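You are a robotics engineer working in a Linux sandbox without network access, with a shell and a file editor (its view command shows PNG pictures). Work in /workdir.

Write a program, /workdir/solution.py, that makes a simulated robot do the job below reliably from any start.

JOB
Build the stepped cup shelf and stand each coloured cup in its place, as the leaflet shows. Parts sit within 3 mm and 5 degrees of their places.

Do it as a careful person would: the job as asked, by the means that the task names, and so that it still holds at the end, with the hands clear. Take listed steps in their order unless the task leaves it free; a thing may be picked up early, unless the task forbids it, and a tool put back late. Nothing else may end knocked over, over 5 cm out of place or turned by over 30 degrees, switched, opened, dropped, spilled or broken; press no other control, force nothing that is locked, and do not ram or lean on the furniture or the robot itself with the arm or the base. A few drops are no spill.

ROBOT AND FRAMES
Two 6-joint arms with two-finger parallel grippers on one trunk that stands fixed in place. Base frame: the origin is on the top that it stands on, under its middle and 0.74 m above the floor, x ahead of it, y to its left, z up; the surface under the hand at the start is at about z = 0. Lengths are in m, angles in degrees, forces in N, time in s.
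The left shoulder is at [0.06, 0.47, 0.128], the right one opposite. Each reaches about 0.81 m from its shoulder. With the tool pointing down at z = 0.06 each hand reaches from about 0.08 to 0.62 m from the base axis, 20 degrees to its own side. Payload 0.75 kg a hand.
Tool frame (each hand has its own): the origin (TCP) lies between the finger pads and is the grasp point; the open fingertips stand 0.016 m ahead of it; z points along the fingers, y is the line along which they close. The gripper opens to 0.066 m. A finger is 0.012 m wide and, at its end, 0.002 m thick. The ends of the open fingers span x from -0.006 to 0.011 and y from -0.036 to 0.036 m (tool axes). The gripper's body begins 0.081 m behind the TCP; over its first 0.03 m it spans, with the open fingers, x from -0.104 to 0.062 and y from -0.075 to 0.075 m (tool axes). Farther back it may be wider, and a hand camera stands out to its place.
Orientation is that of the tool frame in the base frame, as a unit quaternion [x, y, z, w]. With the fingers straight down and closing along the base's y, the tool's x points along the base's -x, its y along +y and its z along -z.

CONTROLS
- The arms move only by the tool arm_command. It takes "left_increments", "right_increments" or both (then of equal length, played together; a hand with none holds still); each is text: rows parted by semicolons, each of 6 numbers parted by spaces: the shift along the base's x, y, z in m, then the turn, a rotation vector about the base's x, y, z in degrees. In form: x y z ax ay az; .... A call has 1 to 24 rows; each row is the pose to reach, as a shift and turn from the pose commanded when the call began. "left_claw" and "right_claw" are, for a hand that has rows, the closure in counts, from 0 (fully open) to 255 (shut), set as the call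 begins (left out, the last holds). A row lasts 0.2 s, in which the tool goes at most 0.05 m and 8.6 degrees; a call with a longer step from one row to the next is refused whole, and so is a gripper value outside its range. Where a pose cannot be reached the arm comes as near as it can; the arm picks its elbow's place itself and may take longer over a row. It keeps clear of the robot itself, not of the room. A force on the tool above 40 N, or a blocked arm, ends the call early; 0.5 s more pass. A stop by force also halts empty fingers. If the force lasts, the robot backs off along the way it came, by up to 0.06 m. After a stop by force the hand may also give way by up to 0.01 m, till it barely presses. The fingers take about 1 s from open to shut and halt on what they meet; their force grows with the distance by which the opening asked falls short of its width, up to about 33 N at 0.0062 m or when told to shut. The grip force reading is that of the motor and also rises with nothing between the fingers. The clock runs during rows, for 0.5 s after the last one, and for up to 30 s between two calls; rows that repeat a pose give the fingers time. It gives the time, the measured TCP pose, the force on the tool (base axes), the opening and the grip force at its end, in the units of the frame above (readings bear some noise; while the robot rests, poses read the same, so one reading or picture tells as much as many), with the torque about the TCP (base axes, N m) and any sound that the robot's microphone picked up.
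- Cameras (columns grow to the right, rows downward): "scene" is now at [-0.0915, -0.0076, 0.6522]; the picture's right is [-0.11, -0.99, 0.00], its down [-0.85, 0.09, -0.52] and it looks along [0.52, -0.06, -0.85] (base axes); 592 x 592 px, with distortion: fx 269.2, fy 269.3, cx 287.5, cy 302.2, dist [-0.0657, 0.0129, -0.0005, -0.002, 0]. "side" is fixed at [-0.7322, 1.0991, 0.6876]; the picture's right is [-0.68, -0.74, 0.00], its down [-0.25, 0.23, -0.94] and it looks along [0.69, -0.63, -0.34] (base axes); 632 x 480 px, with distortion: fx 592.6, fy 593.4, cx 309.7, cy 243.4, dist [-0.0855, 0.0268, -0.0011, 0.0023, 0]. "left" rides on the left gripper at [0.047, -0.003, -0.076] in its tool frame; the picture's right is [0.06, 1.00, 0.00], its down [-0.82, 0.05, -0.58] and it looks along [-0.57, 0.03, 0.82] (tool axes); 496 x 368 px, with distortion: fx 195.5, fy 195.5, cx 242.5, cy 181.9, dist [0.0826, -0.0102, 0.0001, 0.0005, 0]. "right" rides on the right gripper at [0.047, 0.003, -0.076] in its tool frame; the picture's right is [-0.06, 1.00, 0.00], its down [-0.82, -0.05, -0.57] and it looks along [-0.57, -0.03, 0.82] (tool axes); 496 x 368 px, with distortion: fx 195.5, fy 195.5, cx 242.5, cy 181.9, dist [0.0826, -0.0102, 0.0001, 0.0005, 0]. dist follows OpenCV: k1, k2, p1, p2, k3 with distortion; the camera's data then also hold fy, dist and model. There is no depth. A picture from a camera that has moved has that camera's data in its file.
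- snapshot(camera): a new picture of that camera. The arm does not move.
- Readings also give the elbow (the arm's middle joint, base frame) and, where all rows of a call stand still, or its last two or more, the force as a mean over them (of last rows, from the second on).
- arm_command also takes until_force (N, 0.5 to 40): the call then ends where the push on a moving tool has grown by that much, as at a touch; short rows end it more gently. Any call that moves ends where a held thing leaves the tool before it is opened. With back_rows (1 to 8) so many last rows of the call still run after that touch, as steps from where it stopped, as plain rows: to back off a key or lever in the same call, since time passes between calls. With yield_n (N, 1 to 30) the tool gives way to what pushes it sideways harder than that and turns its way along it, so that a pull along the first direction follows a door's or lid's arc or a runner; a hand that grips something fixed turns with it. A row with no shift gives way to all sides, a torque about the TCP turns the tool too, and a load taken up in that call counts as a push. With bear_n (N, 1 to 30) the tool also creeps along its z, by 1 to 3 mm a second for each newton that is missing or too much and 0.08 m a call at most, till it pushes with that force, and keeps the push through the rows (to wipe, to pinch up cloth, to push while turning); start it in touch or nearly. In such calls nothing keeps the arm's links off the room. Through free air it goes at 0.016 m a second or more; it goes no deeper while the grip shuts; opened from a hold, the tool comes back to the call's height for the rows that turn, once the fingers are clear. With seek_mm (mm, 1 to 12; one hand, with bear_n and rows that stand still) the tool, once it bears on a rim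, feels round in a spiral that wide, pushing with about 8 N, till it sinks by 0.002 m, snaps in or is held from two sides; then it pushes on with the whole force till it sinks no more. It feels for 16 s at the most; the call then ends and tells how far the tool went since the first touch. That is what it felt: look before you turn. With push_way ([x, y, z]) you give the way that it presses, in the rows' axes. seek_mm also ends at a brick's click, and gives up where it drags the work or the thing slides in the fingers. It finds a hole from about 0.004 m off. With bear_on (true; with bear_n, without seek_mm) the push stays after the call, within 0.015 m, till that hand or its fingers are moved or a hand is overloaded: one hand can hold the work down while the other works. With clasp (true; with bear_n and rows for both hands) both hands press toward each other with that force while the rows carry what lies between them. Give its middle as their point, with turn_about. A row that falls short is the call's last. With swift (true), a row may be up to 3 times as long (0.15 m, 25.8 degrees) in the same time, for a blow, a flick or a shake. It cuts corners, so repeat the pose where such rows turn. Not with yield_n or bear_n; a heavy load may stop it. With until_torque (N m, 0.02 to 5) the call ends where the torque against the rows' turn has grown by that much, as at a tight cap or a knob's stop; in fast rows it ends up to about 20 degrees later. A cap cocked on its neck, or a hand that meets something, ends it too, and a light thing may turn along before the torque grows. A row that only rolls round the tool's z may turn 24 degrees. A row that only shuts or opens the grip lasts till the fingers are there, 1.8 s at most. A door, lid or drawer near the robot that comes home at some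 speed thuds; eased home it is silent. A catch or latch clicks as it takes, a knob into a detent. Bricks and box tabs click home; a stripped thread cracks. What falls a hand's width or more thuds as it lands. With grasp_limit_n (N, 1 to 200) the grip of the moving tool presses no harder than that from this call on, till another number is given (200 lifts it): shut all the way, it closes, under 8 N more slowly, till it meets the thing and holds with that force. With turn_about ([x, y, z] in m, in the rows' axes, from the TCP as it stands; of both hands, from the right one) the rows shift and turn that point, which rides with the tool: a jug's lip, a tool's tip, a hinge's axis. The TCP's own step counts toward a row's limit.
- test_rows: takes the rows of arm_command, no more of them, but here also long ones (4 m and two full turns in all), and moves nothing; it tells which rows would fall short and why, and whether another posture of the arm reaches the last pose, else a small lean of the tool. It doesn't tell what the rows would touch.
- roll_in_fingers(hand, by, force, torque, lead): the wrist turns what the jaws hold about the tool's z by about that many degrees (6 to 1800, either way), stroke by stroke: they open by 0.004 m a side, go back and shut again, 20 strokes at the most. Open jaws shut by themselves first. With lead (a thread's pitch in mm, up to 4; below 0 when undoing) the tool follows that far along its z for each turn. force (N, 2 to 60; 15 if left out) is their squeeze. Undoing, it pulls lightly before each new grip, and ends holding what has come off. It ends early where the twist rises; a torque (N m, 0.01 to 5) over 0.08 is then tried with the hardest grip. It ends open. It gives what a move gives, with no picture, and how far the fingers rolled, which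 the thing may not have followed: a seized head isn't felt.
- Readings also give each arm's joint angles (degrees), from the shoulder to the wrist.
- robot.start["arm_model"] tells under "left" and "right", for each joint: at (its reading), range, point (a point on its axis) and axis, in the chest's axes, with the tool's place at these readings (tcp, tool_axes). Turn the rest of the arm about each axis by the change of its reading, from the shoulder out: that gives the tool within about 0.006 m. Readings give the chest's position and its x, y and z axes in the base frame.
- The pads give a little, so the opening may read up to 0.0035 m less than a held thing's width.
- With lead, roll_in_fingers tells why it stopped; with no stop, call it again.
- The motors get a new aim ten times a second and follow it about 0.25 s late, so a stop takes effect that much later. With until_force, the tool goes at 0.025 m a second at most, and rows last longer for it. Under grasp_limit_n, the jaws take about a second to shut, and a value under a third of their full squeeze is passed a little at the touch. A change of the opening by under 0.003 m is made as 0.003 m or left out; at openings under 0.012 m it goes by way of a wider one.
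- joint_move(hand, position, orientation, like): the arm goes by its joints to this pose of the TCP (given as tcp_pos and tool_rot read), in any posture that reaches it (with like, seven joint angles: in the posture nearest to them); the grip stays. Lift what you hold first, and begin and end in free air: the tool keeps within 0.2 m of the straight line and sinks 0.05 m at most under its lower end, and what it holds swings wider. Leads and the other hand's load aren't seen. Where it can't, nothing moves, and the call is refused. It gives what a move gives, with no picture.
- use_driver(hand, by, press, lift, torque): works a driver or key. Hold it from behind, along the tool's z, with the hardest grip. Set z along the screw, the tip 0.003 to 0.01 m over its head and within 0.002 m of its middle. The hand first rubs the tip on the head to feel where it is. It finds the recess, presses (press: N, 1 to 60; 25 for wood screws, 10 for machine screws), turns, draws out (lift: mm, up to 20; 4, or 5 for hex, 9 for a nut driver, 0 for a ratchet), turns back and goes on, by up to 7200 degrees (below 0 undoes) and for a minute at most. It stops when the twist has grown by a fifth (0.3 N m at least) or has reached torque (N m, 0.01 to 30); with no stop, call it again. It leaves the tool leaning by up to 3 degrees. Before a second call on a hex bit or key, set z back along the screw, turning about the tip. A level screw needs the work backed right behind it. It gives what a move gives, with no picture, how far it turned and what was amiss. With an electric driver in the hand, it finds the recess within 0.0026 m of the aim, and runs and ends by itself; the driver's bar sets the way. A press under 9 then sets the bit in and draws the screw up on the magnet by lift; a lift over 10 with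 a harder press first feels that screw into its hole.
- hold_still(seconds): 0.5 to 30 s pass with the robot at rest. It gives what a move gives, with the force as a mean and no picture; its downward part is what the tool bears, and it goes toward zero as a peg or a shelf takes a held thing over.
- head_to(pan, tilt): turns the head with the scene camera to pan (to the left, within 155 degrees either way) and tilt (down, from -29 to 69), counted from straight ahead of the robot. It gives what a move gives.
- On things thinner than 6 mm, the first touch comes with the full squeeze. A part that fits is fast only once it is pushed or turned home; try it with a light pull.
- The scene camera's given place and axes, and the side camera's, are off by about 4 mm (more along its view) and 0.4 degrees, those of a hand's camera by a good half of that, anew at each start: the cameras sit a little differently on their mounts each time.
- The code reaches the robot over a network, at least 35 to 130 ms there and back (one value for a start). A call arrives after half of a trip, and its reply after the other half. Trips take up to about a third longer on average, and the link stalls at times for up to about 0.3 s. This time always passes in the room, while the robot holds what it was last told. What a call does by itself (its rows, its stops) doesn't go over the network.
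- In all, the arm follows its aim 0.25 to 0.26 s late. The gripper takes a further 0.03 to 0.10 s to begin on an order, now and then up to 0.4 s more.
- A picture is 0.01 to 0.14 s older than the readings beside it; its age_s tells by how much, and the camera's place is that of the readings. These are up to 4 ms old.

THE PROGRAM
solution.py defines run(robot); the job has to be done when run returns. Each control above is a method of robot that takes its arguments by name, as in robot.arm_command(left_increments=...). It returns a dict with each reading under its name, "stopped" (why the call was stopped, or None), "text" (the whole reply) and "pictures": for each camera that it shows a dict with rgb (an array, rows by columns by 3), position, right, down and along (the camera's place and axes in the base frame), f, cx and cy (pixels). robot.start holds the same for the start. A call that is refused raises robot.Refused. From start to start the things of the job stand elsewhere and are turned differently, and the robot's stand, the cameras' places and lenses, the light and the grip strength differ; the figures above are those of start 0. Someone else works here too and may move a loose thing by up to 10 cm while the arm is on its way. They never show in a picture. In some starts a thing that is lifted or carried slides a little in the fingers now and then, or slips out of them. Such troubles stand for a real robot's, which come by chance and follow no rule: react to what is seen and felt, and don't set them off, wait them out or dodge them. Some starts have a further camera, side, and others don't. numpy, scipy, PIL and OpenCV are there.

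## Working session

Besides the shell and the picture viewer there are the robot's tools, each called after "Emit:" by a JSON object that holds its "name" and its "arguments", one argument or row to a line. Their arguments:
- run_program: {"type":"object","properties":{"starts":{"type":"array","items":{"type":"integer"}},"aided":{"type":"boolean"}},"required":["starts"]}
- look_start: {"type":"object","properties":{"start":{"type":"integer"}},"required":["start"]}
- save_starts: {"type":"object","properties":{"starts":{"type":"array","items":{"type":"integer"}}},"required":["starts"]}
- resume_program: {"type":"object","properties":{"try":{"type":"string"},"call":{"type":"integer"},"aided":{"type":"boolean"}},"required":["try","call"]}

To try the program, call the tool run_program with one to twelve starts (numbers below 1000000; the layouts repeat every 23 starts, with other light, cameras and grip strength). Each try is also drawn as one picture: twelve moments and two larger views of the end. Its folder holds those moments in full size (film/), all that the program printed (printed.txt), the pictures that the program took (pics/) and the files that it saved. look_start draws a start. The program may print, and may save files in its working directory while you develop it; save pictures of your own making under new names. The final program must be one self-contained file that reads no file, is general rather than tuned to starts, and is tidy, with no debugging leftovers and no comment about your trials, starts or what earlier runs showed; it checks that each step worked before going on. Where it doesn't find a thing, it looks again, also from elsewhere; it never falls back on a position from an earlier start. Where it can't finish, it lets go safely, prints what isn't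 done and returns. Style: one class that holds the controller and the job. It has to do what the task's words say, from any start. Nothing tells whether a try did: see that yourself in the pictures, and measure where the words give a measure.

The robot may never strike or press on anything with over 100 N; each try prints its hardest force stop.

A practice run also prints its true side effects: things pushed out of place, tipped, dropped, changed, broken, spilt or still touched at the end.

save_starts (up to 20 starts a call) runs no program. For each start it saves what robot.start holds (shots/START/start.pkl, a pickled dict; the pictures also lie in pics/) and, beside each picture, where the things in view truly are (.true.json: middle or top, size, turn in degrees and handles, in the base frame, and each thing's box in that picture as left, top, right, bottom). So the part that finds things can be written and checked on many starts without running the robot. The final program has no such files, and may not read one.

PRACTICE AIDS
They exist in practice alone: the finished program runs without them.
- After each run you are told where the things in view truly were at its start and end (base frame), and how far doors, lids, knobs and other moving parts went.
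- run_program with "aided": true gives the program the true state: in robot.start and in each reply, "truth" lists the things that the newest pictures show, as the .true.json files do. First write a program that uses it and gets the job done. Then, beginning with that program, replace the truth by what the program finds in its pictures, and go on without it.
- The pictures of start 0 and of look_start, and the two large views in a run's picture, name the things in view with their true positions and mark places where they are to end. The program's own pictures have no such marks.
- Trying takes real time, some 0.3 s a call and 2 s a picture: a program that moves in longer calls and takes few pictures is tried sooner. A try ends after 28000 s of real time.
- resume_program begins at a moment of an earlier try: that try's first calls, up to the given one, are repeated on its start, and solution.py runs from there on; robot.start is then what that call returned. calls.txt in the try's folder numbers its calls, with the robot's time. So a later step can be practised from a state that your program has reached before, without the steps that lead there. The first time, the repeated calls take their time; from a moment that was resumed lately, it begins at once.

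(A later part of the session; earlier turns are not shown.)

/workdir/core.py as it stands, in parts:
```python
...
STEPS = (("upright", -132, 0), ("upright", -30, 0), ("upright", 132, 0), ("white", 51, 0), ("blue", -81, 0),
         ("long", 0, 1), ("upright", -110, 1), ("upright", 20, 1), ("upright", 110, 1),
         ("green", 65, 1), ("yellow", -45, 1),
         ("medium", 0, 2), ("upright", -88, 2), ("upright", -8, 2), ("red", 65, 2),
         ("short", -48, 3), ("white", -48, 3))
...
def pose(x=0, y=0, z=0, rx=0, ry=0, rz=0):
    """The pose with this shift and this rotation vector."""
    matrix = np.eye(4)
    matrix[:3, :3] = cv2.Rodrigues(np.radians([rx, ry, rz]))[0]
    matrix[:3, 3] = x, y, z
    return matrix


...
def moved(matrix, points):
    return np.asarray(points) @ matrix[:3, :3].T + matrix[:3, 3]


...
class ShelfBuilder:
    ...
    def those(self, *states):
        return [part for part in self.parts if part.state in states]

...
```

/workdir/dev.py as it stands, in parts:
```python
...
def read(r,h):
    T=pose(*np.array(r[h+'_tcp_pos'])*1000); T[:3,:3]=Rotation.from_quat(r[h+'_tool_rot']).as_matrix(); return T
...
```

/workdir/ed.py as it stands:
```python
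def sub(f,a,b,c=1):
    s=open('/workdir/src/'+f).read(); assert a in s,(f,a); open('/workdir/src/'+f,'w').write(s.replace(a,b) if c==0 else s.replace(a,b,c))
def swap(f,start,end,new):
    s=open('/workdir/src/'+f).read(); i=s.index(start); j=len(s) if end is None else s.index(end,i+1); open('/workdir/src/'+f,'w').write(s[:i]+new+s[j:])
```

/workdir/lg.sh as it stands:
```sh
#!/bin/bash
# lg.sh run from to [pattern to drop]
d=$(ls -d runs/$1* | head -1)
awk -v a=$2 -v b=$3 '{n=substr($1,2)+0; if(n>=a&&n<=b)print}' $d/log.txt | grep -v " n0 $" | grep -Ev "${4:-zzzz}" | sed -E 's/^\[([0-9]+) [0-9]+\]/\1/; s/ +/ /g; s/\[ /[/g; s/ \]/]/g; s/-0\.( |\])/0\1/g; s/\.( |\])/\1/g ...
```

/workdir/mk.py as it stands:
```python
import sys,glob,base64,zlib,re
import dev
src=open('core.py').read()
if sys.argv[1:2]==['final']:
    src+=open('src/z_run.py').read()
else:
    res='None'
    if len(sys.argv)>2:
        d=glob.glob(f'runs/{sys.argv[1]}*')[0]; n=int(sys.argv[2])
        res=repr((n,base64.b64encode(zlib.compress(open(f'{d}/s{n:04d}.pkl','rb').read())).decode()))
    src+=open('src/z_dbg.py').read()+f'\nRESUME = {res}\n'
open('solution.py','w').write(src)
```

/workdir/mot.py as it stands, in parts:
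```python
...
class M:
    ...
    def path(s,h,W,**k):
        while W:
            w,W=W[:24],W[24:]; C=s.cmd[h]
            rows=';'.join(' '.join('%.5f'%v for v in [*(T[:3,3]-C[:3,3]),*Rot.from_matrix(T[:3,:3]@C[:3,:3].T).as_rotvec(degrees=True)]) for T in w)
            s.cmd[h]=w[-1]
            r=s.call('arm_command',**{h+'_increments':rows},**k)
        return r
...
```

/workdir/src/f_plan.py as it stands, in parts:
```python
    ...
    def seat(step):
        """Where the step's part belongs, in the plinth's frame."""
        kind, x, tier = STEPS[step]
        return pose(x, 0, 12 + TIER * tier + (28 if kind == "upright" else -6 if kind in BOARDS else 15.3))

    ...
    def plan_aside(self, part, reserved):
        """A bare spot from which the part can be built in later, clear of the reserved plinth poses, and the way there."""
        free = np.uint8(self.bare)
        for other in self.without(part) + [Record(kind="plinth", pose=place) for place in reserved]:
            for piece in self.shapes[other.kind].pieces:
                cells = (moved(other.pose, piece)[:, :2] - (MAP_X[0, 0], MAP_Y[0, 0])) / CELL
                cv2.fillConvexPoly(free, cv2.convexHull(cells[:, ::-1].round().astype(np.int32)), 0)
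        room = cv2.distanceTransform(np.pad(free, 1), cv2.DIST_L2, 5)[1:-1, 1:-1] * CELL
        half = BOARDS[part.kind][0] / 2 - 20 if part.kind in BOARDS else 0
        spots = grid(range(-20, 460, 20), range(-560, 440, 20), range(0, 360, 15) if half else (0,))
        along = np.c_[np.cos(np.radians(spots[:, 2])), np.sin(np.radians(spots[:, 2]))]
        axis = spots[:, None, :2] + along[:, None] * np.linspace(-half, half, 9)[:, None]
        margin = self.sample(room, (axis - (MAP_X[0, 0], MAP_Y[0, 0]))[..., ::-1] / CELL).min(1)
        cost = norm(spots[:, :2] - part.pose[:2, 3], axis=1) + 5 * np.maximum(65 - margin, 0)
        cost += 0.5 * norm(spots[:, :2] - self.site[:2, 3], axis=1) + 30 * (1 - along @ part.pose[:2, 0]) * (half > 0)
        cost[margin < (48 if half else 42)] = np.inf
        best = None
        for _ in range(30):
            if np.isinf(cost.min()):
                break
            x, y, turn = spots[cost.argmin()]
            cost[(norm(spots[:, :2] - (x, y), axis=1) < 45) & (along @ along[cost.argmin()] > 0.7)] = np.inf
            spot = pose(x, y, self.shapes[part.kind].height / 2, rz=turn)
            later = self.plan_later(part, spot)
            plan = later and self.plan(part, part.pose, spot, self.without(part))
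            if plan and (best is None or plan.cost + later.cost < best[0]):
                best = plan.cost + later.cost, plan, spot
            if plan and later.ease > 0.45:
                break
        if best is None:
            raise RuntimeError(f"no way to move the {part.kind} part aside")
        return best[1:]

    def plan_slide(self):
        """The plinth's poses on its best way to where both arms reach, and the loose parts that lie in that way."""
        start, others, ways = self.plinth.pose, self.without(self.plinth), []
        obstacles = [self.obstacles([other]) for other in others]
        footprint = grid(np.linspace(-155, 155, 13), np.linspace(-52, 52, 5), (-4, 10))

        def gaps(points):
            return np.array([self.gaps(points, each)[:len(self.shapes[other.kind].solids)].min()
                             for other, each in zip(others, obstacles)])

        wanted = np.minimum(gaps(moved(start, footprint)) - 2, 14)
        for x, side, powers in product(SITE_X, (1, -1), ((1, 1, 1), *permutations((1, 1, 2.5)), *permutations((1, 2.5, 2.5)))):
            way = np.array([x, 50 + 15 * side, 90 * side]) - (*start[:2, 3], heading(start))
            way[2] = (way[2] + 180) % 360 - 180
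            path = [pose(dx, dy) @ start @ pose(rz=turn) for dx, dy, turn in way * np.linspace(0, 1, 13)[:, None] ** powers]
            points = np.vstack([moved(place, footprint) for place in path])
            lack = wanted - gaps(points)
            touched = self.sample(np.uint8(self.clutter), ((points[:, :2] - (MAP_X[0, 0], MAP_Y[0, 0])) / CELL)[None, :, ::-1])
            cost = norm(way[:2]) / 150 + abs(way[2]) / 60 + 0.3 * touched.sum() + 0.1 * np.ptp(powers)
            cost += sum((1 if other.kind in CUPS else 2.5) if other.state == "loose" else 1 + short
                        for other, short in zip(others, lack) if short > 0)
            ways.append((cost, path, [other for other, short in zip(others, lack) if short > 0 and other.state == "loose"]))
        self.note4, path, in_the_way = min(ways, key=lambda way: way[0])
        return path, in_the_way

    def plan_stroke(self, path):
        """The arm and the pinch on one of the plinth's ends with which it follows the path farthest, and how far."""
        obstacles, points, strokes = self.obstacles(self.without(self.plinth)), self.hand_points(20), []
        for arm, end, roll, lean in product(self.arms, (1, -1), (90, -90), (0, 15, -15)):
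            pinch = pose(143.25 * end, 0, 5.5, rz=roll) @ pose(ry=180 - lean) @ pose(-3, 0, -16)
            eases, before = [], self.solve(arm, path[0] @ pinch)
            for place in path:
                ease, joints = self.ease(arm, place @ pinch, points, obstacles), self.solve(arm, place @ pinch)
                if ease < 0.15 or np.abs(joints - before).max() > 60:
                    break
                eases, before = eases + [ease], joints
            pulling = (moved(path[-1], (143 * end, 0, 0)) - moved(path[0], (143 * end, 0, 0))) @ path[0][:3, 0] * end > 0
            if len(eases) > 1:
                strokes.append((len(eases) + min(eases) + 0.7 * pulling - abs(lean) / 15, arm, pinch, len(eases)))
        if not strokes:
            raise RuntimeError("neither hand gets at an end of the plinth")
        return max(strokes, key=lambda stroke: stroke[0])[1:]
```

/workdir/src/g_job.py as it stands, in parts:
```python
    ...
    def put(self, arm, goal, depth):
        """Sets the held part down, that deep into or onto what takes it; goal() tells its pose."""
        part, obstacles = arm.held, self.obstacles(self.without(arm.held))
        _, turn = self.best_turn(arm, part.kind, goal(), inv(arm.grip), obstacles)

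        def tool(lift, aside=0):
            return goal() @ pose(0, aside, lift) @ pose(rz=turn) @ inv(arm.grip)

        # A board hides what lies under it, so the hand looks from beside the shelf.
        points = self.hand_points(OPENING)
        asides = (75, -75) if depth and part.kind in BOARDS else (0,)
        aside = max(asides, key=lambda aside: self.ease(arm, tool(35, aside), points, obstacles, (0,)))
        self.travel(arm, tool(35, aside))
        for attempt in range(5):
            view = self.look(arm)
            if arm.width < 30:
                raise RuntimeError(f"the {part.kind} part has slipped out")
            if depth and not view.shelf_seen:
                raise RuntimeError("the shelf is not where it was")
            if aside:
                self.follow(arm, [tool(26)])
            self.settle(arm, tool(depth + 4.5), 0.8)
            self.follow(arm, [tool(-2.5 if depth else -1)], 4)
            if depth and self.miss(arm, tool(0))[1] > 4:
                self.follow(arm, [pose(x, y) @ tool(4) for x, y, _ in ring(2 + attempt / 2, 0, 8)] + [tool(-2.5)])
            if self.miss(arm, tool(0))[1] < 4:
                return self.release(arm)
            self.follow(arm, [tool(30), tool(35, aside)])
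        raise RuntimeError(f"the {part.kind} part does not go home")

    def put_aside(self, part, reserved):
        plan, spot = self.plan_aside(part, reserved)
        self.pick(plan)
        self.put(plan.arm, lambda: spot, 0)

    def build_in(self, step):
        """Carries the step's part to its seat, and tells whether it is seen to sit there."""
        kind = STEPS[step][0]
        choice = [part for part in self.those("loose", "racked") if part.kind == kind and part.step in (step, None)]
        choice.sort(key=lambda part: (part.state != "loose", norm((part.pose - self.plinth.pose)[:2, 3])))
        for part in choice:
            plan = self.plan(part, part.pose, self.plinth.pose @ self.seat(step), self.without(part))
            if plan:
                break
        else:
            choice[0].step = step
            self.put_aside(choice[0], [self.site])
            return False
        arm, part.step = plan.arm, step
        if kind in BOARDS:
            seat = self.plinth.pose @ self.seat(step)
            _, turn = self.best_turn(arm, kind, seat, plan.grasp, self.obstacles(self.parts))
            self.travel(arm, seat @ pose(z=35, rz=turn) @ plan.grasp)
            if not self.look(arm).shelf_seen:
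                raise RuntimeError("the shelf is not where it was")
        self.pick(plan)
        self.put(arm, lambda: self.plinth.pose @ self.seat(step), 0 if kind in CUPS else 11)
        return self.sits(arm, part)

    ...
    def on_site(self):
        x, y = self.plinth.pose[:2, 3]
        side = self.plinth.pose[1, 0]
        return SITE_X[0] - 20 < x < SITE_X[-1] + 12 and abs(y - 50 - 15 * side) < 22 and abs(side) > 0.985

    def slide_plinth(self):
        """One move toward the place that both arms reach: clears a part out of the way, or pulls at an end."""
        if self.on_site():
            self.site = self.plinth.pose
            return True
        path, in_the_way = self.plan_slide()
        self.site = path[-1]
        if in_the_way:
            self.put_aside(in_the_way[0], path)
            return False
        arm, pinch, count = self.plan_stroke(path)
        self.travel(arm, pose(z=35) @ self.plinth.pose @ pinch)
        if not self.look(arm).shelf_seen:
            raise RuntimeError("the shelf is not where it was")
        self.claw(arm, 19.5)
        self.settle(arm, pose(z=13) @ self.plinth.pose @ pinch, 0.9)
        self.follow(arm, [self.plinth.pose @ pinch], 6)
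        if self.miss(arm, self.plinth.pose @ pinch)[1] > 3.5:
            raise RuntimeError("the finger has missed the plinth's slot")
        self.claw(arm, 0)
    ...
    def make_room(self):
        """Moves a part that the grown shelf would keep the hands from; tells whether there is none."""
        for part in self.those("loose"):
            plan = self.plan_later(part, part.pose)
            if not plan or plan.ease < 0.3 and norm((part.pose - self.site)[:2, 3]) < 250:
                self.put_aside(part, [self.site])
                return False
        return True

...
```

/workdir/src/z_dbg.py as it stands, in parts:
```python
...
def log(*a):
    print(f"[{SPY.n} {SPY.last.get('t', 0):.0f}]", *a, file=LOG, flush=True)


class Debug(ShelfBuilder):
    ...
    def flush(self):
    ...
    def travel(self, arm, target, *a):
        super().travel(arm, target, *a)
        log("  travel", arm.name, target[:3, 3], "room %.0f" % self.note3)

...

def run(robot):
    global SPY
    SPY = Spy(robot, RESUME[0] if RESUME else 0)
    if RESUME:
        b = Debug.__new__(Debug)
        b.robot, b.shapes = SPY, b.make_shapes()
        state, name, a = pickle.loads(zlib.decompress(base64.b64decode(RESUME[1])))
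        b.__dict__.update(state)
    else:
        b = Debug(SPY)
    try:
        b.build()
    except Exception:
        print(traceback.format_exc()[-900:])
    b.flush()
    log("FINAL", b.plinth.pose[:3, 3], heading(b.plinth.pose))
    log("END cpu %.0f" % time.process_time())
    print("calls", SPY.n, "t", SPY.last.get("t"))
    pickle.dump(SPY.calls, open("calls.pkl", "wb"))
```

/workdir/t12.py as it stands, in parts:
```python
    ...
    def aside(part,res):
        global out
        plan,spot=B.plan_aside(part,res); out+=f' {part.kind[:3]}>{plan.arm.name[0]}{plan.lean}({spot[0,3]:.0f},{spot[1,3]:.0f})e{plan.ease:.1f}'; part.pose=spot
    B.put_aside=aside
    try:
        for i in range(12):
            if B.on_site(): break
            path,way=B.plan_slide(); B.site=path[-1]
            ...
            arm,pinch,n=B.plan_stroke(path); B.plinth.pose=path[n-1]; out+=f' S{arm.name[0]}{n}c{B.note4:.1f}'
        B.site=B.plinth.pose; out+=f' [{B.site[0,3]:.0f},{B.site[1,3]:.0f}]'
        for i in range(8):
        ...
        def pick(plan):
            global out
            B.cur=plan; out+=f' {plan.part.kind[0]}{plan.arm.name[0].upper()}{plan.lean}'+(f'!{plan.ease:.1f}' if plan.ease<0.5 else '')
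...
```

View /workdir/v/a.jpg

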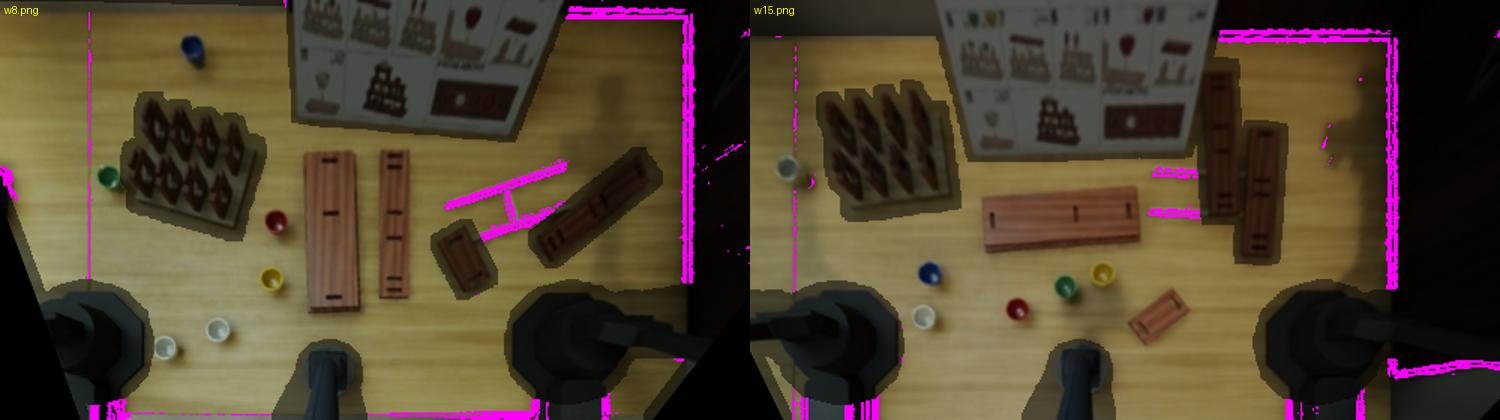

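```bash
cd /workdir && python3 - <<'E'
from ed import *
sub('f_plan.py','''        free = np.uint8(self.bare)
''','''        free = cv2.dilate(np.uint8(self.bare | self.clutter), np.ones((7, 7))) & ~self.clutter
''')
sub('f_plan.py','(48 if half else 42)','(46 if half else 42)')
sub('f_plan.py','''        if best is None:
            raise RuntimeError(f"no way to move the {part.kind} part aside")
        return best[1:]
''','''        return best and best[1:]
''')
sub('f_plan.py','''        """The plinth's poses on its best way to where both arms reach, and the loose parts that lie in that way."""''','''        """The plinth's ways to where both arms reach, the best first: its poses, and the loose parts in the way."""''')
sub('f_plan.py','''        self.note4, path, in_the_way = min(ways, key=lambda way: way[0])
        return path, in_the_way
''','''        return [way[1:] for way in sorted(ways, key=lambda way: way[0])]
''')
sub('f_plan.py','''        if not strokes:
            raise RuntimeError("neither hand gets at an end of the plinth")
        return max(strokes, key=lambda stroke: stroke[0])[1:]
''','''        return strokes and max(strokes, key=lambda stroke: stroke[0])[1:]
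''')
sub('g_job.py','''        plan, spot = self.plan_aside(part, reserved)
        self.pick(plan)
        self.put(plan.arm, lambda: spot, 0)
''','''        """Moves a part to a better spot on the table, and tells whether there was one."""
        found = self.plan_aside(part, reserved)
        if found:
            plan, spot = found
            self.pick(plan)
            self.put(plan.arm, lambda: spot, 0)
        return bool(found)
''')
sub('g_job.py','''            self.put_aside(choice[0], [self.site])
            return False
''','''            if not self.put_aside(choice[0], [self.site]):
                raise RuntimeError(f"neither hand gets at the {kind} part")
            return False
''')
swap('g_job.py','        path, in_the_way = self.plan_slide()','        self.travel(arm, pose(z=35)','''        for path, in_the_way in self.plan_slide():
            self.site = path[-1]
            if in_the_way and self.put_aside(in_the_way[0], path):
                return False
            stroke = not in_the_way and self.plan_stroke(path)
            if stroke:
                self.drag(path, *stroke)
                return False
        raise RuntimeError("the plinth cannot be moved within reach of both hands")

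    def drag(self, path, arm, pinch, count):
        """Pinches the plinth between its end and the end slot, and draws it along the path."""
''')
sub('g_job.py','''            raise RuntimeError("the shelf is not where it was")
        return False

    def make_room''','''            raise RuntimeError("the shelf is not where it was")

    def make_room''')
sub('g_job.py','''                self.put_aside(part, [self.site])
                return False
        return True''','''                if self.put_aside(part, [self.site]):
                    return False
        return True''')
sub('z_dbg.py','''    b.flush()
    log("FINAL"''','''    if SPY.truth is not None:
        SPY.snapshot(camera="scene")
        check(SPY.truth, b)
    b.flush()
    log("FINAL"''')
sub('z_dbg.py','''def run(robot):''','''def check(T, b):
    P = [t for t in T if "plinth" in t["name"]]
    if not P: return
    P = pose(*np.multiply(P[0]["centre"], 1000), rz=P[0]["yaw"])
    if P[:2, 0] @ b.plinth.pose[:2, 0] < 0: P = P @ pose(rz=180)
    seats = np.array([b.seat(i)[:3, 3] for i in range(len(STEPS))])
    def errs(P): return [(t, min((moved(inv(P), np.multiply(t["centre"], 1000)) - s for s in seats), key=norm)) for t in T if "plinth" not in t["name"]]
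    P = min((P @ pose(rz=a) for a in np.arange(-.5, .51, .1)), key=lambda P: sum(min(norm(e), 3) ** 2 for t, e in errs(P) if "cup" not in t["name"]))
    log("CHECK", *(f"{t['name'].split()[1][:3]}{e}t{t['tilt']}" for t, e in errs(P)))
    print("worst cup %.1f wood %.1f" % tuple(max([0] + [norm(e) for t, e in errs(P) if ("cup" in t["name"]) == c]) for c in (True, False)), "tilt", max(t["tilt"] for t in T), "built", len(b.those("built")) - 1)


def run(robot):''')
sub('z_dbg.py','print(traceback.format_exc()[-900:])','log(traceback.format_exc()); print("FAILED", traceback.format_exc()[-150:])')
s=open('t12.py').read()
s=s.replace("plan,spot=B.plan_aside(part,res); out","r=B.plan_aside(part,res)\n        if not r: out+=' x'; return False\n        plan,spot=r; out").replace("part.pose=spot\n","part.pose=spot; return True\n")
i,j=s.index("            if B.on_site(): break"),s.index("        B.site=B.plinth.pose;")
s=s[:i]+"            if B.slide_plinth(): break\n"+s[j:]
s=s.replace("    B.put_aside=aside\n","    def drag(path,arm,pinch,n):\n        global out\n        B.plinth.pose=path[n-1]; out+=f' S{arm.name[0]}{n}'\n    B.put_aside=aside; B.drag=drag\n")
open('t12.py','w').write(s)
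E
export OMP_NUM_THREADS=1 OPENBLAS_NUM_THREADS=1; python3 mk.py; python3 t12.py 8 15 & python3 t12.py 1 22; wait
```

```text
8: lon>r10(100,-240)e1.0 yel>l10(40,120)e1.0 Sl13 [200,65] | uL20 uL20 uL10 wL0!0.5 bL20!0.4 lR10 uL10 uL20 uL10 gL0!0.5 yL0!0.5 mR40!0.4 uL20 uL10 rL40!0.3 sR20 wL10!0.4 11s
1: lon>r10(120,-180)e1.0 whi>l10(80,100)e1.0 Sl13 [200,35] | uL20 uL20 uL20 wL0!0.5 bL10!0.4 lR10 uL10 uL10 uL20 gL10!0.4 yL0!0.5 mR30 uL10 uL10 rL30!0.3 sR40 wL0!0.5 12s
22: lon>r10(160,-280)e1.0 gre>l10(260,260)e1.0 yel>l10(20,160)e1.0 Sl13 [180,35] | uL20 uL20 uL20 wL0!0.5 bL0!0.5 lR10 uL20 uL20 uL20 gL0!0.5 yL0!0.5 mR30 uL10 uL10 rL30!0.3 sR30 wL0!0.5 17s
15: red>l10(80,160)e1.0 gre>l0(40,100)e1.0 yel>r10(240,-180)e1.0 Sl13 [200,65] lon>r20(360,40)e0.7 | uL20 uL20 uL0 wL0!0.5 bL0!0.5 lL10 uL20 uL10 uL20 gL0!0.5 yR0!0.5 mR40!0.4 uL20 uL10 rL0!0.5 sR20 wL10!0.4 20s
```

Emit:
{"name": "run_program", "arguments": {
  "starts": [0,1,2,3,4,5,6,7],
  "aided": true
}}

```text
start 0: the program ran to its end; ended at 221 s after 91 calls; force stops 0; side effects: curio upright3 is still touched; picture: runs/014_start0/film.png
truly, at the start (base frame, m): shelf plinth middle [0.257, -0.046, 0.012], turned 2.0 degrees; shelf upright middle [0.423, 0.333, 0.044], turned -93.0 degrees; shelf upright middle [0.42, 0.284, 0.044], turned -93.0 degrees; shelf upright middle [0.417, 0.234, 0.044], turned -93.0 degrees; glazed cup middle [0.085, 0.06, 0.015], turned -143.0 degrees; glazed cup middle [0.319, 0.19, 0.015], turned -2.0 degrees; long shelf board middle [0.399, -0.362, 0.018], turned -4.0 degrees; shelf upright middle [0.414, 0.184, 0.044], turned -93.0 degrees; shelf upright middle [0.511, 0.328, 0.044], turned -93.0 degrees; shelf upright middle [0.508,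 0.278, 0.044], turned -93.0 degrees; glazed cup middle [0.333, 0.375, 0.015], turned -89.0 degrees; glazed cup middle [0.291, 0.102, 0.015], turned -134.0 degrees; medium shelf board middle [0.409, -0.549, 0.013], turned 109.0 degrees; shelf upright middle [0.505, 0.229, 0.044], turned -93.0 degrees; shelf upright middle [0.502, 0.179, 0.044], turned -93.0 degrees; glazed cup middle [0.13, 0.292, 0.015], turned -81.0 degrees
truly, at the end (base frame, m): shelf plinth middle [0.169, 0.026, 0.012], turned -78.0 degrees; shelf upright middle [0.423, 0.334, 0.044], turned -94.0 degrees; shelf upright middle [0.419, 0.285, 0.044], turned -94.0 degrees; shelf upright middle [0.416, 0.235, 0.044], turned -94.0 degrees; glazed cup middle [0.017, 0.118, 0.015], turned -113.0 degrees; glazed cup middle [0.319, 0.19, 0.015], turned -2.0 degrees; long shelf board middle [0.399, -0.362, 0.018], turned -4.0 degrees; shelf upright middle [0.201, 0.16, 0.086], turned 90.0 degrees; shelf upright middle [0.51, 0.329, 0.044], turned -94.0 degrees; shelf upright middle [0.507, 0.279, 0.044], turned -94.0 degrees; glazed cup middle [0.333, 0.375, 0.015], turned -89.0 degrees; glazed cup middle [0.364, 0.09, 0.015], turned -123.0 degrees; medium shelf board middle [0.409, -0.549, 0.013], turned 109.0 degrees; shelf upright middle [0.504, 0.229, 0.044], turned -94.0 degrees; shelf upright middle [0.501, 0.179, 0.044], turned -94.0 degrees; glazed cup middle [0.13, 0.292, 0.015], turned -81.0 degrees
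[69] slide_plinth the shelf is not where it was
[76] make_room the green part has moved
[90] build_in 0 the shelf is not where it was
FAILED     self.recover()
    ~~~~~~~~~~~~^^
  File "solution.py", line 1061, in recover
    raise RuntimeError("still holding")
RuntimeError: still holding

worst cup 293.0 wood 495.8 tilt 5 built 0
calls 91 t 220.1

start 1: the program ran to its end; ended at 476 s after 272 calls; force stops 0; side effects: none; picture: runs/014_start1/film.png
truly, at the start (base frame, m): shelf plinth middle [0.32, -0.027, 0.012], turned -92.0 degrees; shelf upright middle [0.395, 0.34, 0.044], turned -87.0 degrees; shelf upright middle [0.397, 0.29, 0.044], turned -87.0 degrees; shelf upright middle [0.4, 0.24, 0.044], turned -87.0 degrees; glazed cup middle [0.604, 0.291, 0.015], turned 127.0 degrees; glazed cup middle [0.171, 0.091, 0.015], turned -159.0 degrees; long shelf board middle [0.158, -0.131, 0.006], turned -95.0 degrees; shelf upright middle [0.403, 0.19, 0.044], turned -87.0 degrees; shelf upright middle [0.482, 0.345, 0.044], turned -87.0 degrees; shelf upright middle [0.485, 0.295, 0.044], turned -87.0 degrees; glazed cup middle [0.268, 0.414, 0.015], turned 25.0 degrees; glazed cup middle [0.451, 0.027, 0.015], turned 59.0 degrees; medium shelf board middle [0.219, -0.43, 0.006], turned -93.0 degrees; shelf upright middle [0.488, 0.245, 0.044], turned -87.0 degrees; shelf upright middle [0.491, 0.195, 0.044], turned -87.0 degrees; glazed cup middle [0.22, 0.233, 0.015], turned 131.0 degrees
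truly, at the end (base frame, m): shelf plinth middle [0.216, 0.034, 0.012], turned -85.0 degrees; shelf upright middle [0.395, 0.34, 0.044], turned -87.0 degrees; shelf upright middle [0.397, 0.29, 0.044], turned -87.0 degrees; shelf upright middle [0.4, 0.24, 0.044], turned -87.0 degrees; glazed cup middle [0.604, 0.291, 0.015], turned 127.0 degrees; glazed cup middle [0.08, 0.099, 0.015], turned 126.0 degrees; long shelf board middle [0.137, -0.131, 0.006], turned -90.0 degrees; shelf upright middle [0.403, 0.19, 0.044], turned -87.0 degrees; shelf upright middle [0.482, 0.345, 0.044], turned -87.0 degrees; shelf upright middle [0.485, 0.295, 0.044], turned -87.0 degrees; glazed cup middle [0.268, 0.414, 0.015], turned 25.0 degrees; glazed cup middle [0.451, 0.027, 0.015], turned 59.0 degrees; medium shelf board middle [0.219, -0.43, 0.006], turned -93.0 degrees; shelf upright middle [0.488, 0.245, 0.044], turned -87.0 degrees; shelf upright middle [0.491, 0.195, 0.044], turned -87.0 degrees; glazed cup middle [0.22, 0.233, 0.015], turned 131.0 degrees
[35] slide_plinth the right arm was stopped: stopped in row 3 (right hand): the held thing left the tool; the commanded pose is now the measured one
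[70] slide_plinth the finger has missed the plinth's slot
FAILED ~~~~~~~~~~^^^^^^^^^^^^^^^^^^^^^^^^^
  File "solution.py", line 1073, in persist
    raise RuntimeError("too many tries")
RuntimeError: too many tries

worst cup 419.3 wood 335.7 tilt 0 built 0
calls 272 t 475.6

start 2: the program ran to its end; ended at 375 s after 150 calls; force stops 0; side effects: curio cup1 is still touched; picture: runs/014_start2/film.png
truly, at the start (base frame, m): shelf plinth middle [0.34, -0.05, 0.012], turned -90.0 degrees; shelf upright middle [0.419, 0.323, 0.044], turned -90.0 degrees; shelf upright middle [0.419, 0.273, 0.044], turned -90.0 degrees; shelf upright middle [0.42, 0.223, 0.044], turned -90.0 degrees; glazed cup middle [0.214, 0.182, 0.015], turned 175.0 degrees; glazed cup middle [-0.006, 0.097, 0.015], turned -128.0 degrees; long shelf board middle [0.381, -0.35, 0.018], turned -5.0 degrees; shelf upright middle [0.42, 0.173, 0.044], turned -90.0 degrees; shelf upright middle [0.507, 0.323, 0.044], turned -90.0 degrees; shelf upright middle [0.507, 0.273, 0.044], turned -90.0 degrees; glazed cup middle [0.162, 0.079, 0.015], turned 103.0 degrees; glazed cup middle [0.288, 0.193, 0.015], turned -131.0 degrees; medium shelf board middle [0.283, -0.567, 0.006], turned 19.0 degrees; shelf upright middle [0.508, 0.223, 0.044], turned -90.0 degrees; shelf upright middle [0.508, 0.173, 0.044], turned -90.0 degrees; glazed cup middle [0.45, 0.032, 0.015], turned 71.0 degrees
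truly, at the end (base frame, m): shelf plinth middle [0.195, 0.033, 0.012], turned -87.0 degrees; shelf upright middle [0.419, 0.323, 0.044], turned -90.0 degrees; shelf upright middle [0.419, 0.273, 0.044], turned -90.0 degrees; shelf upright middle [0.42, 0.223, 0.044], turned -90.0 degrees; glazed cup middle [0.221, 0.26, 0.015], turned 178.0 degrees; glazed cup middle [0.078, 0.106, 0.174], turned 99.0 degrees; long shelf board middle [0.381, -0.35, 0.018], turned -5.0 degrees; shelf upright middle [0.42, 0.173, 0.044], turned -90.0 degrees; shelf upright middle [0.507, 0.323, 0.044], turned -90.0 degrees; shelf upright middle [0.507, 0.273, 0.044], turned -90.0 degrees; glazed cup middle [0.06, 0.161, 0.015], turned 102.0 degrees; glazed cup middle [0.288, 0.193, 0.015], turned -131.0 degrees; medium shelf board middle [0.283, -0.567, 0.006], turned 19.0 degrees; shelf upright middle [0.508, 0.223, 0.044], turned -90.0 degrees; shelf upright middle [0.508, 0.173, 0.044], turned -90.0 degrees; glazed cup middle [0.45, 0.032, 0.015], turned 71.0 degrees
[149] make_room the white part does not go home
FAILED     self.recover()
    ~~~~~~~~~~~~^^
  File "solution.py", line 1061, in recover
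    raise RuntimeError("still holding")
RuntimeError: still holding

worst cup 258.8 wood 477.5 tilt 5 built 0
calls 150 t 374.6

start 3: the program ran to its end; ended at 532 s after 258 calls; force stops 0; side effects: curio board0 is still touched; picture: runs/014_start3/film.png
truly, at the start (base frame, m): shelf plinth middle [0.312, 0.018, 0.012], turned -95.0 degrees; shelf upright middle [0.368, 0.395, 0.044], turned -103.0 degrees; shelf upright middle [0.357, 0.346, 0.044], turned -103.0 degrees; shelf upright middle [0.346, 0.297, 0.044], turned -103.0 degrees; glazed cup middle [0.15, -0.037, 0.015], turned 123.0 degrees; glazed cup middle [0.338, 0.5, 0.015], turned 109.0 degrees; long shelf board middle [0.348, -0.312, 0.018], turned 4.0 degrees; shelf upright middle [0.335, 0.249, 0.044], turned -103.0 degrees; shelf upright middle [0.454, 0.375, 0.044], turned -103.0 degrees; shelf upright middle [0.443, 0.327, 0.044], turned -103.0 degrees; glazed cup middle [0.099, 0.15, 0.015], turned 105.0 degrees; glazed cup middle [0.208, 0.415, 0.015], turned -17.0 degrees; medium shelf board middle [0.317, -0.487, 0.014], turned -127.0 degrees; shelf upright middle [0.432, 0.278, 0.044], turned -103.0 degrees; shelf upright middle [0.421, 0.229, 0.044], turned -103.0 degrees; glazed cup middle [0.06, 0.222, 0.015], turned -154.0 degrees
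truly, at the end (base frame, m): shelf plinth middle [0.234, 0.04, 0.012], turned -79.0 degrees; shelf upright middle [0.368, 0.396, 0.044], turned -103.0 degrees; shelf upright middle [0.357, 0.347, 0.044], turned -103.0 degrees; shelf upright middle [0.259, -0.09, 0.052], turned 101.0 degrees; glazed cup middle [0.218, 0.12, 0.039], turned -91.0 degrees; glazed cup middle [0.338, 0.5, 0.015], turned 109.0 degrees; long shelf board middle [0.164, 0.025, 0.12], turned -78.0 degrees; shelf upright middle [0.208, 0.169, 0.052], turned 102.0 degrees; shelf upright middle [0.454, 0.376, 0.044], turned -103.0 degrees; shelf upright middle [0.442, 0.327, 0.044], turned -103.0 degrees; glazed cup middle [0.099, 0.15, 0.015], turned 105.0 degrees; glazed cup middle [0.208, 0.415, 0.015], turned -17.0 degrees; medium shelf board middle [0.317, -0.487, 0.014], turned -127.0 degrees; shelf upright middle [0.431, 0.278, 0.044], turned -103.0 degrees; shelf upright middle [0.228, 0.069, 0.052], turned -79.0 degrees; glazed cup middle [0.06, 0.222, 0.015], turned -154.0 degrees
[76] slide_plinth the shelf is not where it was
[199] build_in 5 the long part lies a little elsewhere
[257] build_in 5 the long part does not go home
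FAILED     self.recover()
    ~~~~~~~~~~~~^^
  File "solution.py", line 1061, in recover
    raise RuntimeError("still holding")
RuntimeError: still holding

worst cup 357.0 wood 403.4 tilt 4 built 5
calls 258 t 531.9

start 4: the program ran to its end; ended at 1287 s after 615 calls; force stops 2, the hardest at 44 N; side effects: curio board2 is still touched; picture: runs/014_start4/film.png
truly, at the start (base frame, m): shelf plinth middle [0.339, -0.028, 0.012], turned -91.0 degrees; shelf upright middle [0.43, 0.325, 0.044], turned -89.0 degrees; shelf upright middle [0.431, 0.275, 0.044], turned -89.0 degrees; shelf upright middle [0.432, 0.225, 0.044], turned -89.0 degrees; glazed cup middle [0.249, 0.184, 0.015], turned 13.0 degrees; glazed cup middle [0.203, 0.101, 0.015], turned 103.0 degrees; long shelf board middle [0.435, -0.564, 0.006], turned 9.0 degrees; shelf upright middle [0.433, 0.175, 0.044], turned -89.0 degrees; shelf upright middle [0.518, 0.326, 0.044], turned -89.0 degrees; shelf upright middle [0.519, 0.276, 0.044], turned -89.0 degrees; glazed cup middle [0.456, -0.104, 0.015], turned -142.0 degrees; glazed cup middle [0.457, 0.054, 0.015], turned 32.0 degrees; medium shelf board middle [0.331, -0.247, 0.018], turned -6.0 degrees; shelf upright middle [0.52, 0.227, 0.044], turned -89.0 degrees; shelf upright middle [0.521, 0.177, 0.044], turned -89.0 degrees; glazed cup middle [0.231, 0.02, 0.015], turned 71.0 degrees
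truly, at the end (base frame, m): shelf plinth middle [0.199, 0.035, 0.012], turned -90.0 degrees; shelf upright middle [0.199, 0.014, 0.12], turned -91.0 degrees; shelf upright middle [0.199, -0.097, 0.052], turned -90.0 degrees; shelf upright middle [0.199, 0.065, 0.052], turned -90.0 degrees; glazed cup middle [0.201, 0.116, 0.039], turned 132.0 degrees; glazed cup middle [0.2, -0.016, 0.039], turned -17.0 degrees; long shelf board middle [0.199, 0.035, 0.086], turned -90.0 degrees; shelf upright middle [0.2, 0.167, 0.052], turned -90.0 degrees; shelf upright middle [0.2, 0.043, 0.188], turned -90.0 degrees; shelf upright middle [0.201, 0.123, 0.188], turned -90.0 degrees; glazed cup middle [0.2, 0.079, 0.107], turned -156.0 degrees; glazed cup middle [0.199, -0.031, 0.107], turned 0.0 degrees; medium shelf board middle [0.2, 0.035, 0.154], turned -90.0 degrees; shelf upright middle [0.199, -0.076, 0.12], turned -90.0 degrees; shelf upright middle [0.2, 0.145, 0.12], turned -90.0 degrees; glazed cup middle [0.199, -0.03, 0.175], turned 176.0 degrees
[287] build_in 5 the long part lies a little elsewhere
[387] build_in 10 the yellow part lies a little elsewhere
[523] build_in 15 a finger came down on something beside the short part
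  return _methods._mean(a, axis=axis, dtype=dtype,
  ret = um.true_divide(
[536] build_in 15 the short part has moved
[537] build_in 15 the right arm was stopped: stopped in row 12 (right hand): the force on the tool passed its limit at 44 N (the readings are from after the stop); the commanded pose is now the measured one
[539] build_in 15 the right arm was stopped: stopped in row 5 (right hand): the force on the tool passed its limit at 40 N (the readings are from after the stop); the commanded pose is now the measured one
[614] build_in 15 the short part does not go home
FAILED     self.recover()
    ~~~~~~~~~~~~^^
  File "solution.py", line 1061, in recover
    raise RuntimeError("still holding")
RuntimeError: still holding

worst cup 1.5 wood 1.4 tilt 0 built 15
calls 615 t 1287.2

start 5: the program ran to its end; ended at 671 s after 299 calls; force stops 0; side effects: curio upright0 is still touched; curio upright6 is still touched; picture: runs/014_start5/film.png
truly, at the start (base frame, m): shelf plinth middle [0.244, -0.084, 0.012], turned 39.0 degrees; shelf upright middle [0.405, 0.324, 0.044], turned -83.0 degrees; shelf upright middle [0.411, 0.274, 0.044], turned -83.0 degrees; shelf upright middle [0.417, 0.224, 0.044], turned -83.0 degrees; glazed cup middle [0.212, 0.106, 0.015], turned -17.0 degrees; glazed cup middle [0.066, 0.316, 0.015], turned 154.0 degrees; long shelf board middle [0.32, -0.375, 0.018], turned -3.0 degrees; shelf upright middle [0.422, 0.175, 0.044], turned -83.0 degrees; shelf upright middle [0.493, 0.334, 0.044], turned -83.0 degrees; shelf upright middle [0.498, 0.284, 0.044], turned -83.0 degrees; glazed cup middle [0.305, 0.125, 0.015], turned -36.0 degrees; glazed cup middle [0.183, 0.38, 0.015], turned 29.0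 degrees; medium shelf board middle [0.456, -0.475, 0.013], turned 5.0 degrees; shelf upright middle [0.504, 0.234, 0.044], turned -83.0 degrees; shelf upright middle [0.51, 0.185, 0.044], turned -83.0 degrees; glazed cup middle [0.34, 0.46, 0.015], turned 56.0 degrees
truly, at the end (base frame, m): shelf plinth middle [0.191, 0.068, 0.012], turned 86.0 degrees; shelf upright middle [0.036, -0.05, 0.029], turned -78.0 degrees; shelf upright middle [0.122, 0.252, 0.006], turned 53.0 degrees; shelf upright middle [0.12, 0.046, 0.044], turned -78.0 degrees; glazed cup middle [0.187, -0.012, 0.039], turned 22.0 degrees; glazed cup middle [0.066, 0.316, 0.015], turned 154.0 degrees; long shelf board middle [0.077, 0.067, 0.03], turned 90.0 degrees; shelf upright middle [0.119, -0.062, 0.048], turned -87.0 degrees; shelf upright middle [0.492, 0.335, 0.044], turned -84.0 degrees; shelf upright middle [0.498, 0.285, 0.044], turned -84.0 degrees; glazed cup middle [0.289, 0.217, 0.015], turned 133.0 degrees; glazed cup middle [0.183, 0.38, 0.015], turned 29.0 degrees; medium shelf board middle [0.456, -0.475, 0.013], turned 5.0 degrees; shelf upright middle [0.196, 0.09, 0.154], turned -94.0 degrees; shelf upright middle [0.038, 0.09, 0.029], turned -94.0 degrees; glazed cup middle [0.34, 0.46, 0.015], turned 56.0 degrees
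[76] build_in 0 the upright part lies a little elsewhere
[177] build_in 5 the long part lies a little elsewhere
[286] build_in 7 the upright part is nowhere to be seen
[298] build_in 7 the shelf is not where it was
FAILED     self.recover()
    ~~~~~~~~~~~~^^
  File "solution.py", line 1061, in recover
    raise RuntimeError("still holding")
RuntimeError: still holding

worst cup 297.3 wood 496.6 tilt 123 built 7
calls 299 t 670.0

start 6: the program ran to its end; ended at 265 s after 109 calls; force stops 0; side effects: curio upright3 is still touched; picture: runs/014_start6/film.png
truly, at the start (base frame, m): shelf plinth middle [0.226, -0.008, 0.012], turned -13.0 degrees; shelf upright middle [0.346, 0.275, 0.044], turned -88.0 degrees; shelf upright middle [0.349, 0.225, 0.044], turned -88.0 degrees; shelf upright middle [0.351, 0.175, 0.044], turned -88.0 degrees; glazed cup middle [0.361, 0.367, 0.015], turned 111.0 degrees; glazed cup middle [0.145, 0.303, 0.015], turned 177.0 degrees; long shelf board middle [0.287, -0.308, 0.018], turned 1.0 degrees; shelf upright middle [0.353, 0.125, 0.044], turned -88.0 degrees; shelf upright middle [0.434, 0.279, 0.044], turned -88.0 degrees; shelf upright middle [0.436, 0.229, 0.044], turned -88.0 degrees; glazed cup middle [0.238, 0.199, 0.015], turned -158.0 degrees; glazed cup middle [0.651, 0.192, 0.015], turned -166.0 degrees; medium shelf board middle [0.309, -0.475, 0.018], turned 15.0 degrees; shelf upright middle [0.439, 0.179, 0.044], turned -88.0 degrees; shelf upright middle [0.441, 0.129, 0.044], turned -88.0 degrees; glazed cup middle [0.448, 0.367, 0.015], turned 11.0 degrees
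truly, at the end (base frame, m): shelf plinth middle [0.165, 0.028, 0.012], turned -78.0 degrees; shelf upright middle [0.347, 0.275, 0.044], turned -88.0 degrees; shelf upright middle [0.349, 0.225, 0.044], turned -88.0 degrees; shelf upright middle [0.351, 0.175, 0.044], turned -88.0 degrees; glazed cup middle [0.361, 0.367, 0.015], turned 111.0 degrees; glazed cup middle [0.145, 0.303, 0.015], turned 177.0 degrees; long shelf board middle [0.287, -0.308, 0.018], turned 1.0 degrees; shelf upright middle [0.194, 0.164, 0.084], turned 90.0 degrees; shelf upright middle [0.434, 0.279, 0.044], turned -88.0 degrees; shelf upright middle [0.437, 0.229, 0.044], turned -88.0 degrees; glazed cup middle [0.07, 0.222, 0.015], turned -67.0 degrees; glazed cup middle [0.651, 0.192, 0.015], turned -166.0 degrees; medium shelf board middle [0.309, -0.475, 0.018], turned 15.0 degrees; shelf upright middle [0.439, 0.179, 0.044], turned -88.0 degrees; shelf upright middle [0.441, 0.129, 0.044], turned -88.0 degrees; glazed cup middle [0.448, 0.367, 0.015], turned 11.0 degrees
[92] slide_plinth the shelf is not where it was
[108] build_in 0 the shelf is not where it was
FAILED     self.recover()
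    ~~~~~~~~~~~~^^
  File "solution.py", line 1061, in recover
    raise RuntimeError("still holding")
RuntimeError: still holding

worst cup 509.8 wood 393.2 tilt 3 built 0
calls 109 t 264.5

start 7: the program ran to its end; ended at 746 s after 354 calls; force stops 0; side effects: curio board0 is still touched; picture: runs/014_start7/film.png
truly, at the start (base frame, m): shelf plinth middle [0.34, -0.05, 0.012], turned -90.0 degrees; shelf upright middle [0.362, 0.306, 0.044], turned -87.0 degrees; shelf upright middle [0.364, 0.256, 0.044], turned -87.0 degrees; shelf upright middle [0.367, 0.206, 0.044], turned -87.0 degrees; glazed cup middle [0.228, 0.339, 0.015], turned 56.0 degrees; glazed cup middle [0.148, 0.092, 0.015], turned -83.0 degrees; long shelf board middle [0.235, -0.258, 0.006], turned -88.0 degrees; shelf upright middle [0.369, 0.156, 0.044], turned -87.0 degrees; shelf upright middle [0.449, 0.311, 0.044], turned -87.0 degrees; shelf upright middle [0.452, 0.261, 0.044], turned -87.0 degrees; glazed cup middle [0.359, 0.411, 0.015], turned -155.0 degrees; glazed cup middle [0.125, 0.301, 0.015], turned -96.0 degrees; medium shelf board middle [0.438, -0.502, 0.013], turned -170.0 degrees; shelf upright middle [0.454, 0.211, 0.044], turned -87.0 degrees; shelf upright middle [0.457, 0.161, 0.044], turned -87.0 degrees; glazed cup middle [0.225, -0.052, 0.015], turned -17.0 degrees
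truly, at the end (base frame, m): shelf plinth middle [0.174, 0.034, 0.012], turned -85.0 degrees; shelf upright middle [0.362, 0.306, 0.044], turned -87.0 degrees; shelf upright middle [0.184, -0.098, 0.052], turned 94.0 degrees; shelf upright middle [0.171, 0.064, 0.052], turned 95.0 degrees; glazed cup middle [0.167, 0.116, 0.039], turned -108.0 degrees; glazed cup middle [0.178, -0.016, 0.039], turned 69.0 degrees; long shelf board middle [0.247, 0.05, 0.121], turned 94.0 degrees; shelf upright middle [0.163, 0.166, 0.052], turned 94.0 degrees; shelf upright middle [0.45, 0.311, 0.044], turned -87.0 degrees; shelf upright middle [0.452, 0.261, 0.044], turned -87.0 degrees; glazed cup middle [0.359, 0.411, 0.015], turned -155.0 degrees; glazed cup middle [0.125, 0.301, 0.015], turned -96.0 degrees; medium shelf board middle [0.438, -0.502, 0.013], turned -170.0 degrees; shelf upright middle [0.454, 0.211, 0.044], turned -87.0 degrees; shelf upright middle [0.457, 0.161, 0.044], turned -87.0 degrees; glazed cup middle [0.022, -0.283, 0.015], turned 180.0 degrees
[75] slide_plinth the white part has moved
[284] build_in 5 the right arm was stopped: stopped in row 5 (right hand): the held thing left the tool; the commanded pose is now the measured one
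[293] build_in 5 the long part has moved
[353] build_in 5 the long part does not go home
FAILED     self.recover()
    ~~~~~~~~~~~~^^
  File "solution.py", line 1061, in recover
    raise RuntimeError("still holding")
RuntimeError: still holding

worst cup 316.0 wood 478.9 tilt 14 built 5
calls 354 t 745.3
```

```bash
cd /workdir
./lg.sh 014_start0 54 91 "fit (red|green|yellow|short|upright|white|blue)|settle|travel"| head -48; echo; ./lg.sh 014_start3 55 82 "fit (red|green|yellow|short|upright|white|blue)|settle|travel|claw"
```

```text
57 fit plinth 1 m0.60 n197 [0.5 0.9 1.1 0.2 0.1 0.1]
57 fit plinth 1 m0.60 n197 [0.5 0.7 1 0.1 0 0.2]
57 look right shelf True off [-0.2 -0.1 -0.2 1.3 -1.5 1.6 0.2 0.5 -0.3 -0.3 0.1 0] w65.9
57 plinth true-est [-3.8 -2 0 -0.4]
58 claw (19.5,) w19.1 f 0.0
62 follow 1 miss [0.9 2.7] F [0.6 0.8 1.9]
63 claw (0,) w13.3 f 32.5
65 follow 12 miss [9.2 -1] F [3.7 0.8 1.9]
66 claw (17,) w16.9 f 0.0
67 follow 1 miss [0.5 -0.8] F [0.2 0.1 -3.8]
68 claw (66,) w65.9 f 0.1
69 fit plinth 1 m0.02 n283 [-2.2 4.9 0 0 0 5.6]
69 fit plinth 1 m0.08 n166 [-2.9 -18.3 0 0 0 4.6]
69 look right shelf False off [-0.2 -0.1 -0.2 1.3 -1.5 1.6 0.2 0.5 -0.3 -0.3 0.1 0] w65.9
69 plinth true-est [3.4 -37.2 0 11.5]
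69 TROUBLE the shelf is not where it was
70 claw (66,) w65.9 f 0.0
71 follow 1 miss [0.6 1] F [-0.8 0.2 -2.6]
71 ===== slide_plinth cpu 22
71 ===== make_room cpu 22
71 PICK green left lean 10 ease 1.00 [290.4 113.9 15.4]
76 fit plinth 1 m0.01 n199 [0 -1.9 0 0 0 0]
76 fit plinth 1 m0.02 n198 [0 -1.9 0 0 0 0.1]
76 look left shelf False off [-0.5 0.1 0.1 2.3 -0.7 -0.4 0.7 0 0.9 -0.1 0.1 0] w65.9
76 plinth true-est [3.4 -37.2 0 11.5]
76 TROUBLE the green part has moved
77 claw (66,) w65.9 f 0.1
78 follow 1 miss [2 0.9] F [-0.6 -0.5 -2.9]
78 ===== make_room cpu 26
78 ===== build_in 0 cpu 30
78 PICK upright left lean 20 ease 0.72 [417.4 187.4 43.2]
80 look left shelf None off [-0.5 0.1 0.1 2.3 -0.7 -0.4 0.7 0 0.9 -0.1 0.1 0] w65.9
80 plinth true-est [3.4 -37.2 0 11.5]
85 follow 1 miss [0.3 0.7] F [1.3 -1.2 2.7]
86 claw (0, 200) w56.9 f 32.7
87 follow 1 miss [1.8 0.4] F [0.4 -0.3 -3.8]
87 PUT upright
90 fit plinth 1 m0.08 n326 [-3.9 -3.9 -0.1 0 0 -0.9]
90 fit plinth 1 m0.08 n327 [-4.1 -4 -0.1 0 0 -1]
90 look left shelf False off [-0.5 0.1 0.1 2.3 -0.7 -0.4 0.7 0 0.9 -0.1 0.1 0] w56.9
90 plinth true-est [3.4 -37.2 0 11.5]
90 held true-est [1.8 -2.5 0.8] yaw 90/-89.5 tilt 1/0.3
90 TROUBLE the shelf is not where it was
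90 Traceback (most recent call last):
91 CHECK upr[-119.2 310.3 -8]t0 upr[-72 296.6 -8]t0 upr[-23.6 283.7 -8]t0 cup[11.5 -130.6 -37]t0 cup[1.2 179.7 -37]t0 she[294.1 148 -34]t0 upr[7.1 58.
91 FINAL [206.2 29.7 12] -89.5476763433149
91 END cpu 32

55 follow 1 miss [1.2 -3.7] F [-0.2 -0.8 -3.4]
55 PUT blue
57 fit plinth 1 m0.52 n110 [0.2 0 0 0.1 0 0]
57 fit plinth 1 m0.52 n110 [0.3 -0.3 0.1 0.1 0 0.1]
57 look left shelf True off [0.5 -0.1 0.2 -1.9 -0.8 2.9 0.5 1 -0.2 -0.2 0.2 0] w36.6
57 plinth true-est [-2.6 -1 0 -0.3]
57 held true-est [-1.4 -0.3 1.4] yaw 62/-15.0 tilt 1/0.5
59 follow 1 miss [0.5 0.6] F [0.7 1.8 5.2]
61 follow 1 miss [0.5 -2.1] F [-0.5 -0.6 -3.6]
61 ===== slide_plinth cpu 18
63 fit plinth 1 m0.62 n253 [-0.6 0.2 -1.2 0.2 0.1 0]
63 fit plinth 1 m0.62 n253 [-0.6 0.2 -1.2 0.1 0.1 0]
63 look left shelf True off [0.5 -0.2 0.1 -2.2 -0.6 3 0.8 1.1 -0.2 -0.2 0.2 0] w65.7
63 plinth true-est [-2.1 -0.7 0 -0.3]
70 follow 1 miss [1.2 0.1] F [1.5 -0.6 2.5]
72 follow 12 miss [7.6 -0.7] F [6.2 -6.9 -3.5]
74 follow 1 miss [1.4 -0.4] F [0 -0.8 -3.1]
76 fit plinth 1 m0.20 n339 [-0.1 13.9 0 0 0 5.5]
76 fit plinth 1 m0.21 n339 [-0.1 14.3 0 0 0 5.7]
76 look left shelf False off [0.5 -0.2 0.1 -2.2 -0.6 3 0.8 1.1 -0.2 -0.2 0.2 0] w65.7
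76 plinth true-est [-3.6 23.7 0 9.6]
76 TROUBLE the shelf is not where it was
78 follow 1 miss [0.6 -1] F [0.4 -0.1 -3.9]
78 ===== slide_plinth cpu 21
78 ===== make_room cpu 21
78 ===== build_in 0 cpu 24
78 PICK upright left lean 20 ease 0.66 [335.7 247.1 44.1]
80 look left shelf None off [0.5 -0.2 0.1 -2.2 -0.6 3 0.8 1.1 -0.2 -0.2 0.2 0] w65.7
80 plinth true-est [-3.6 23.7 0 9.6]
```

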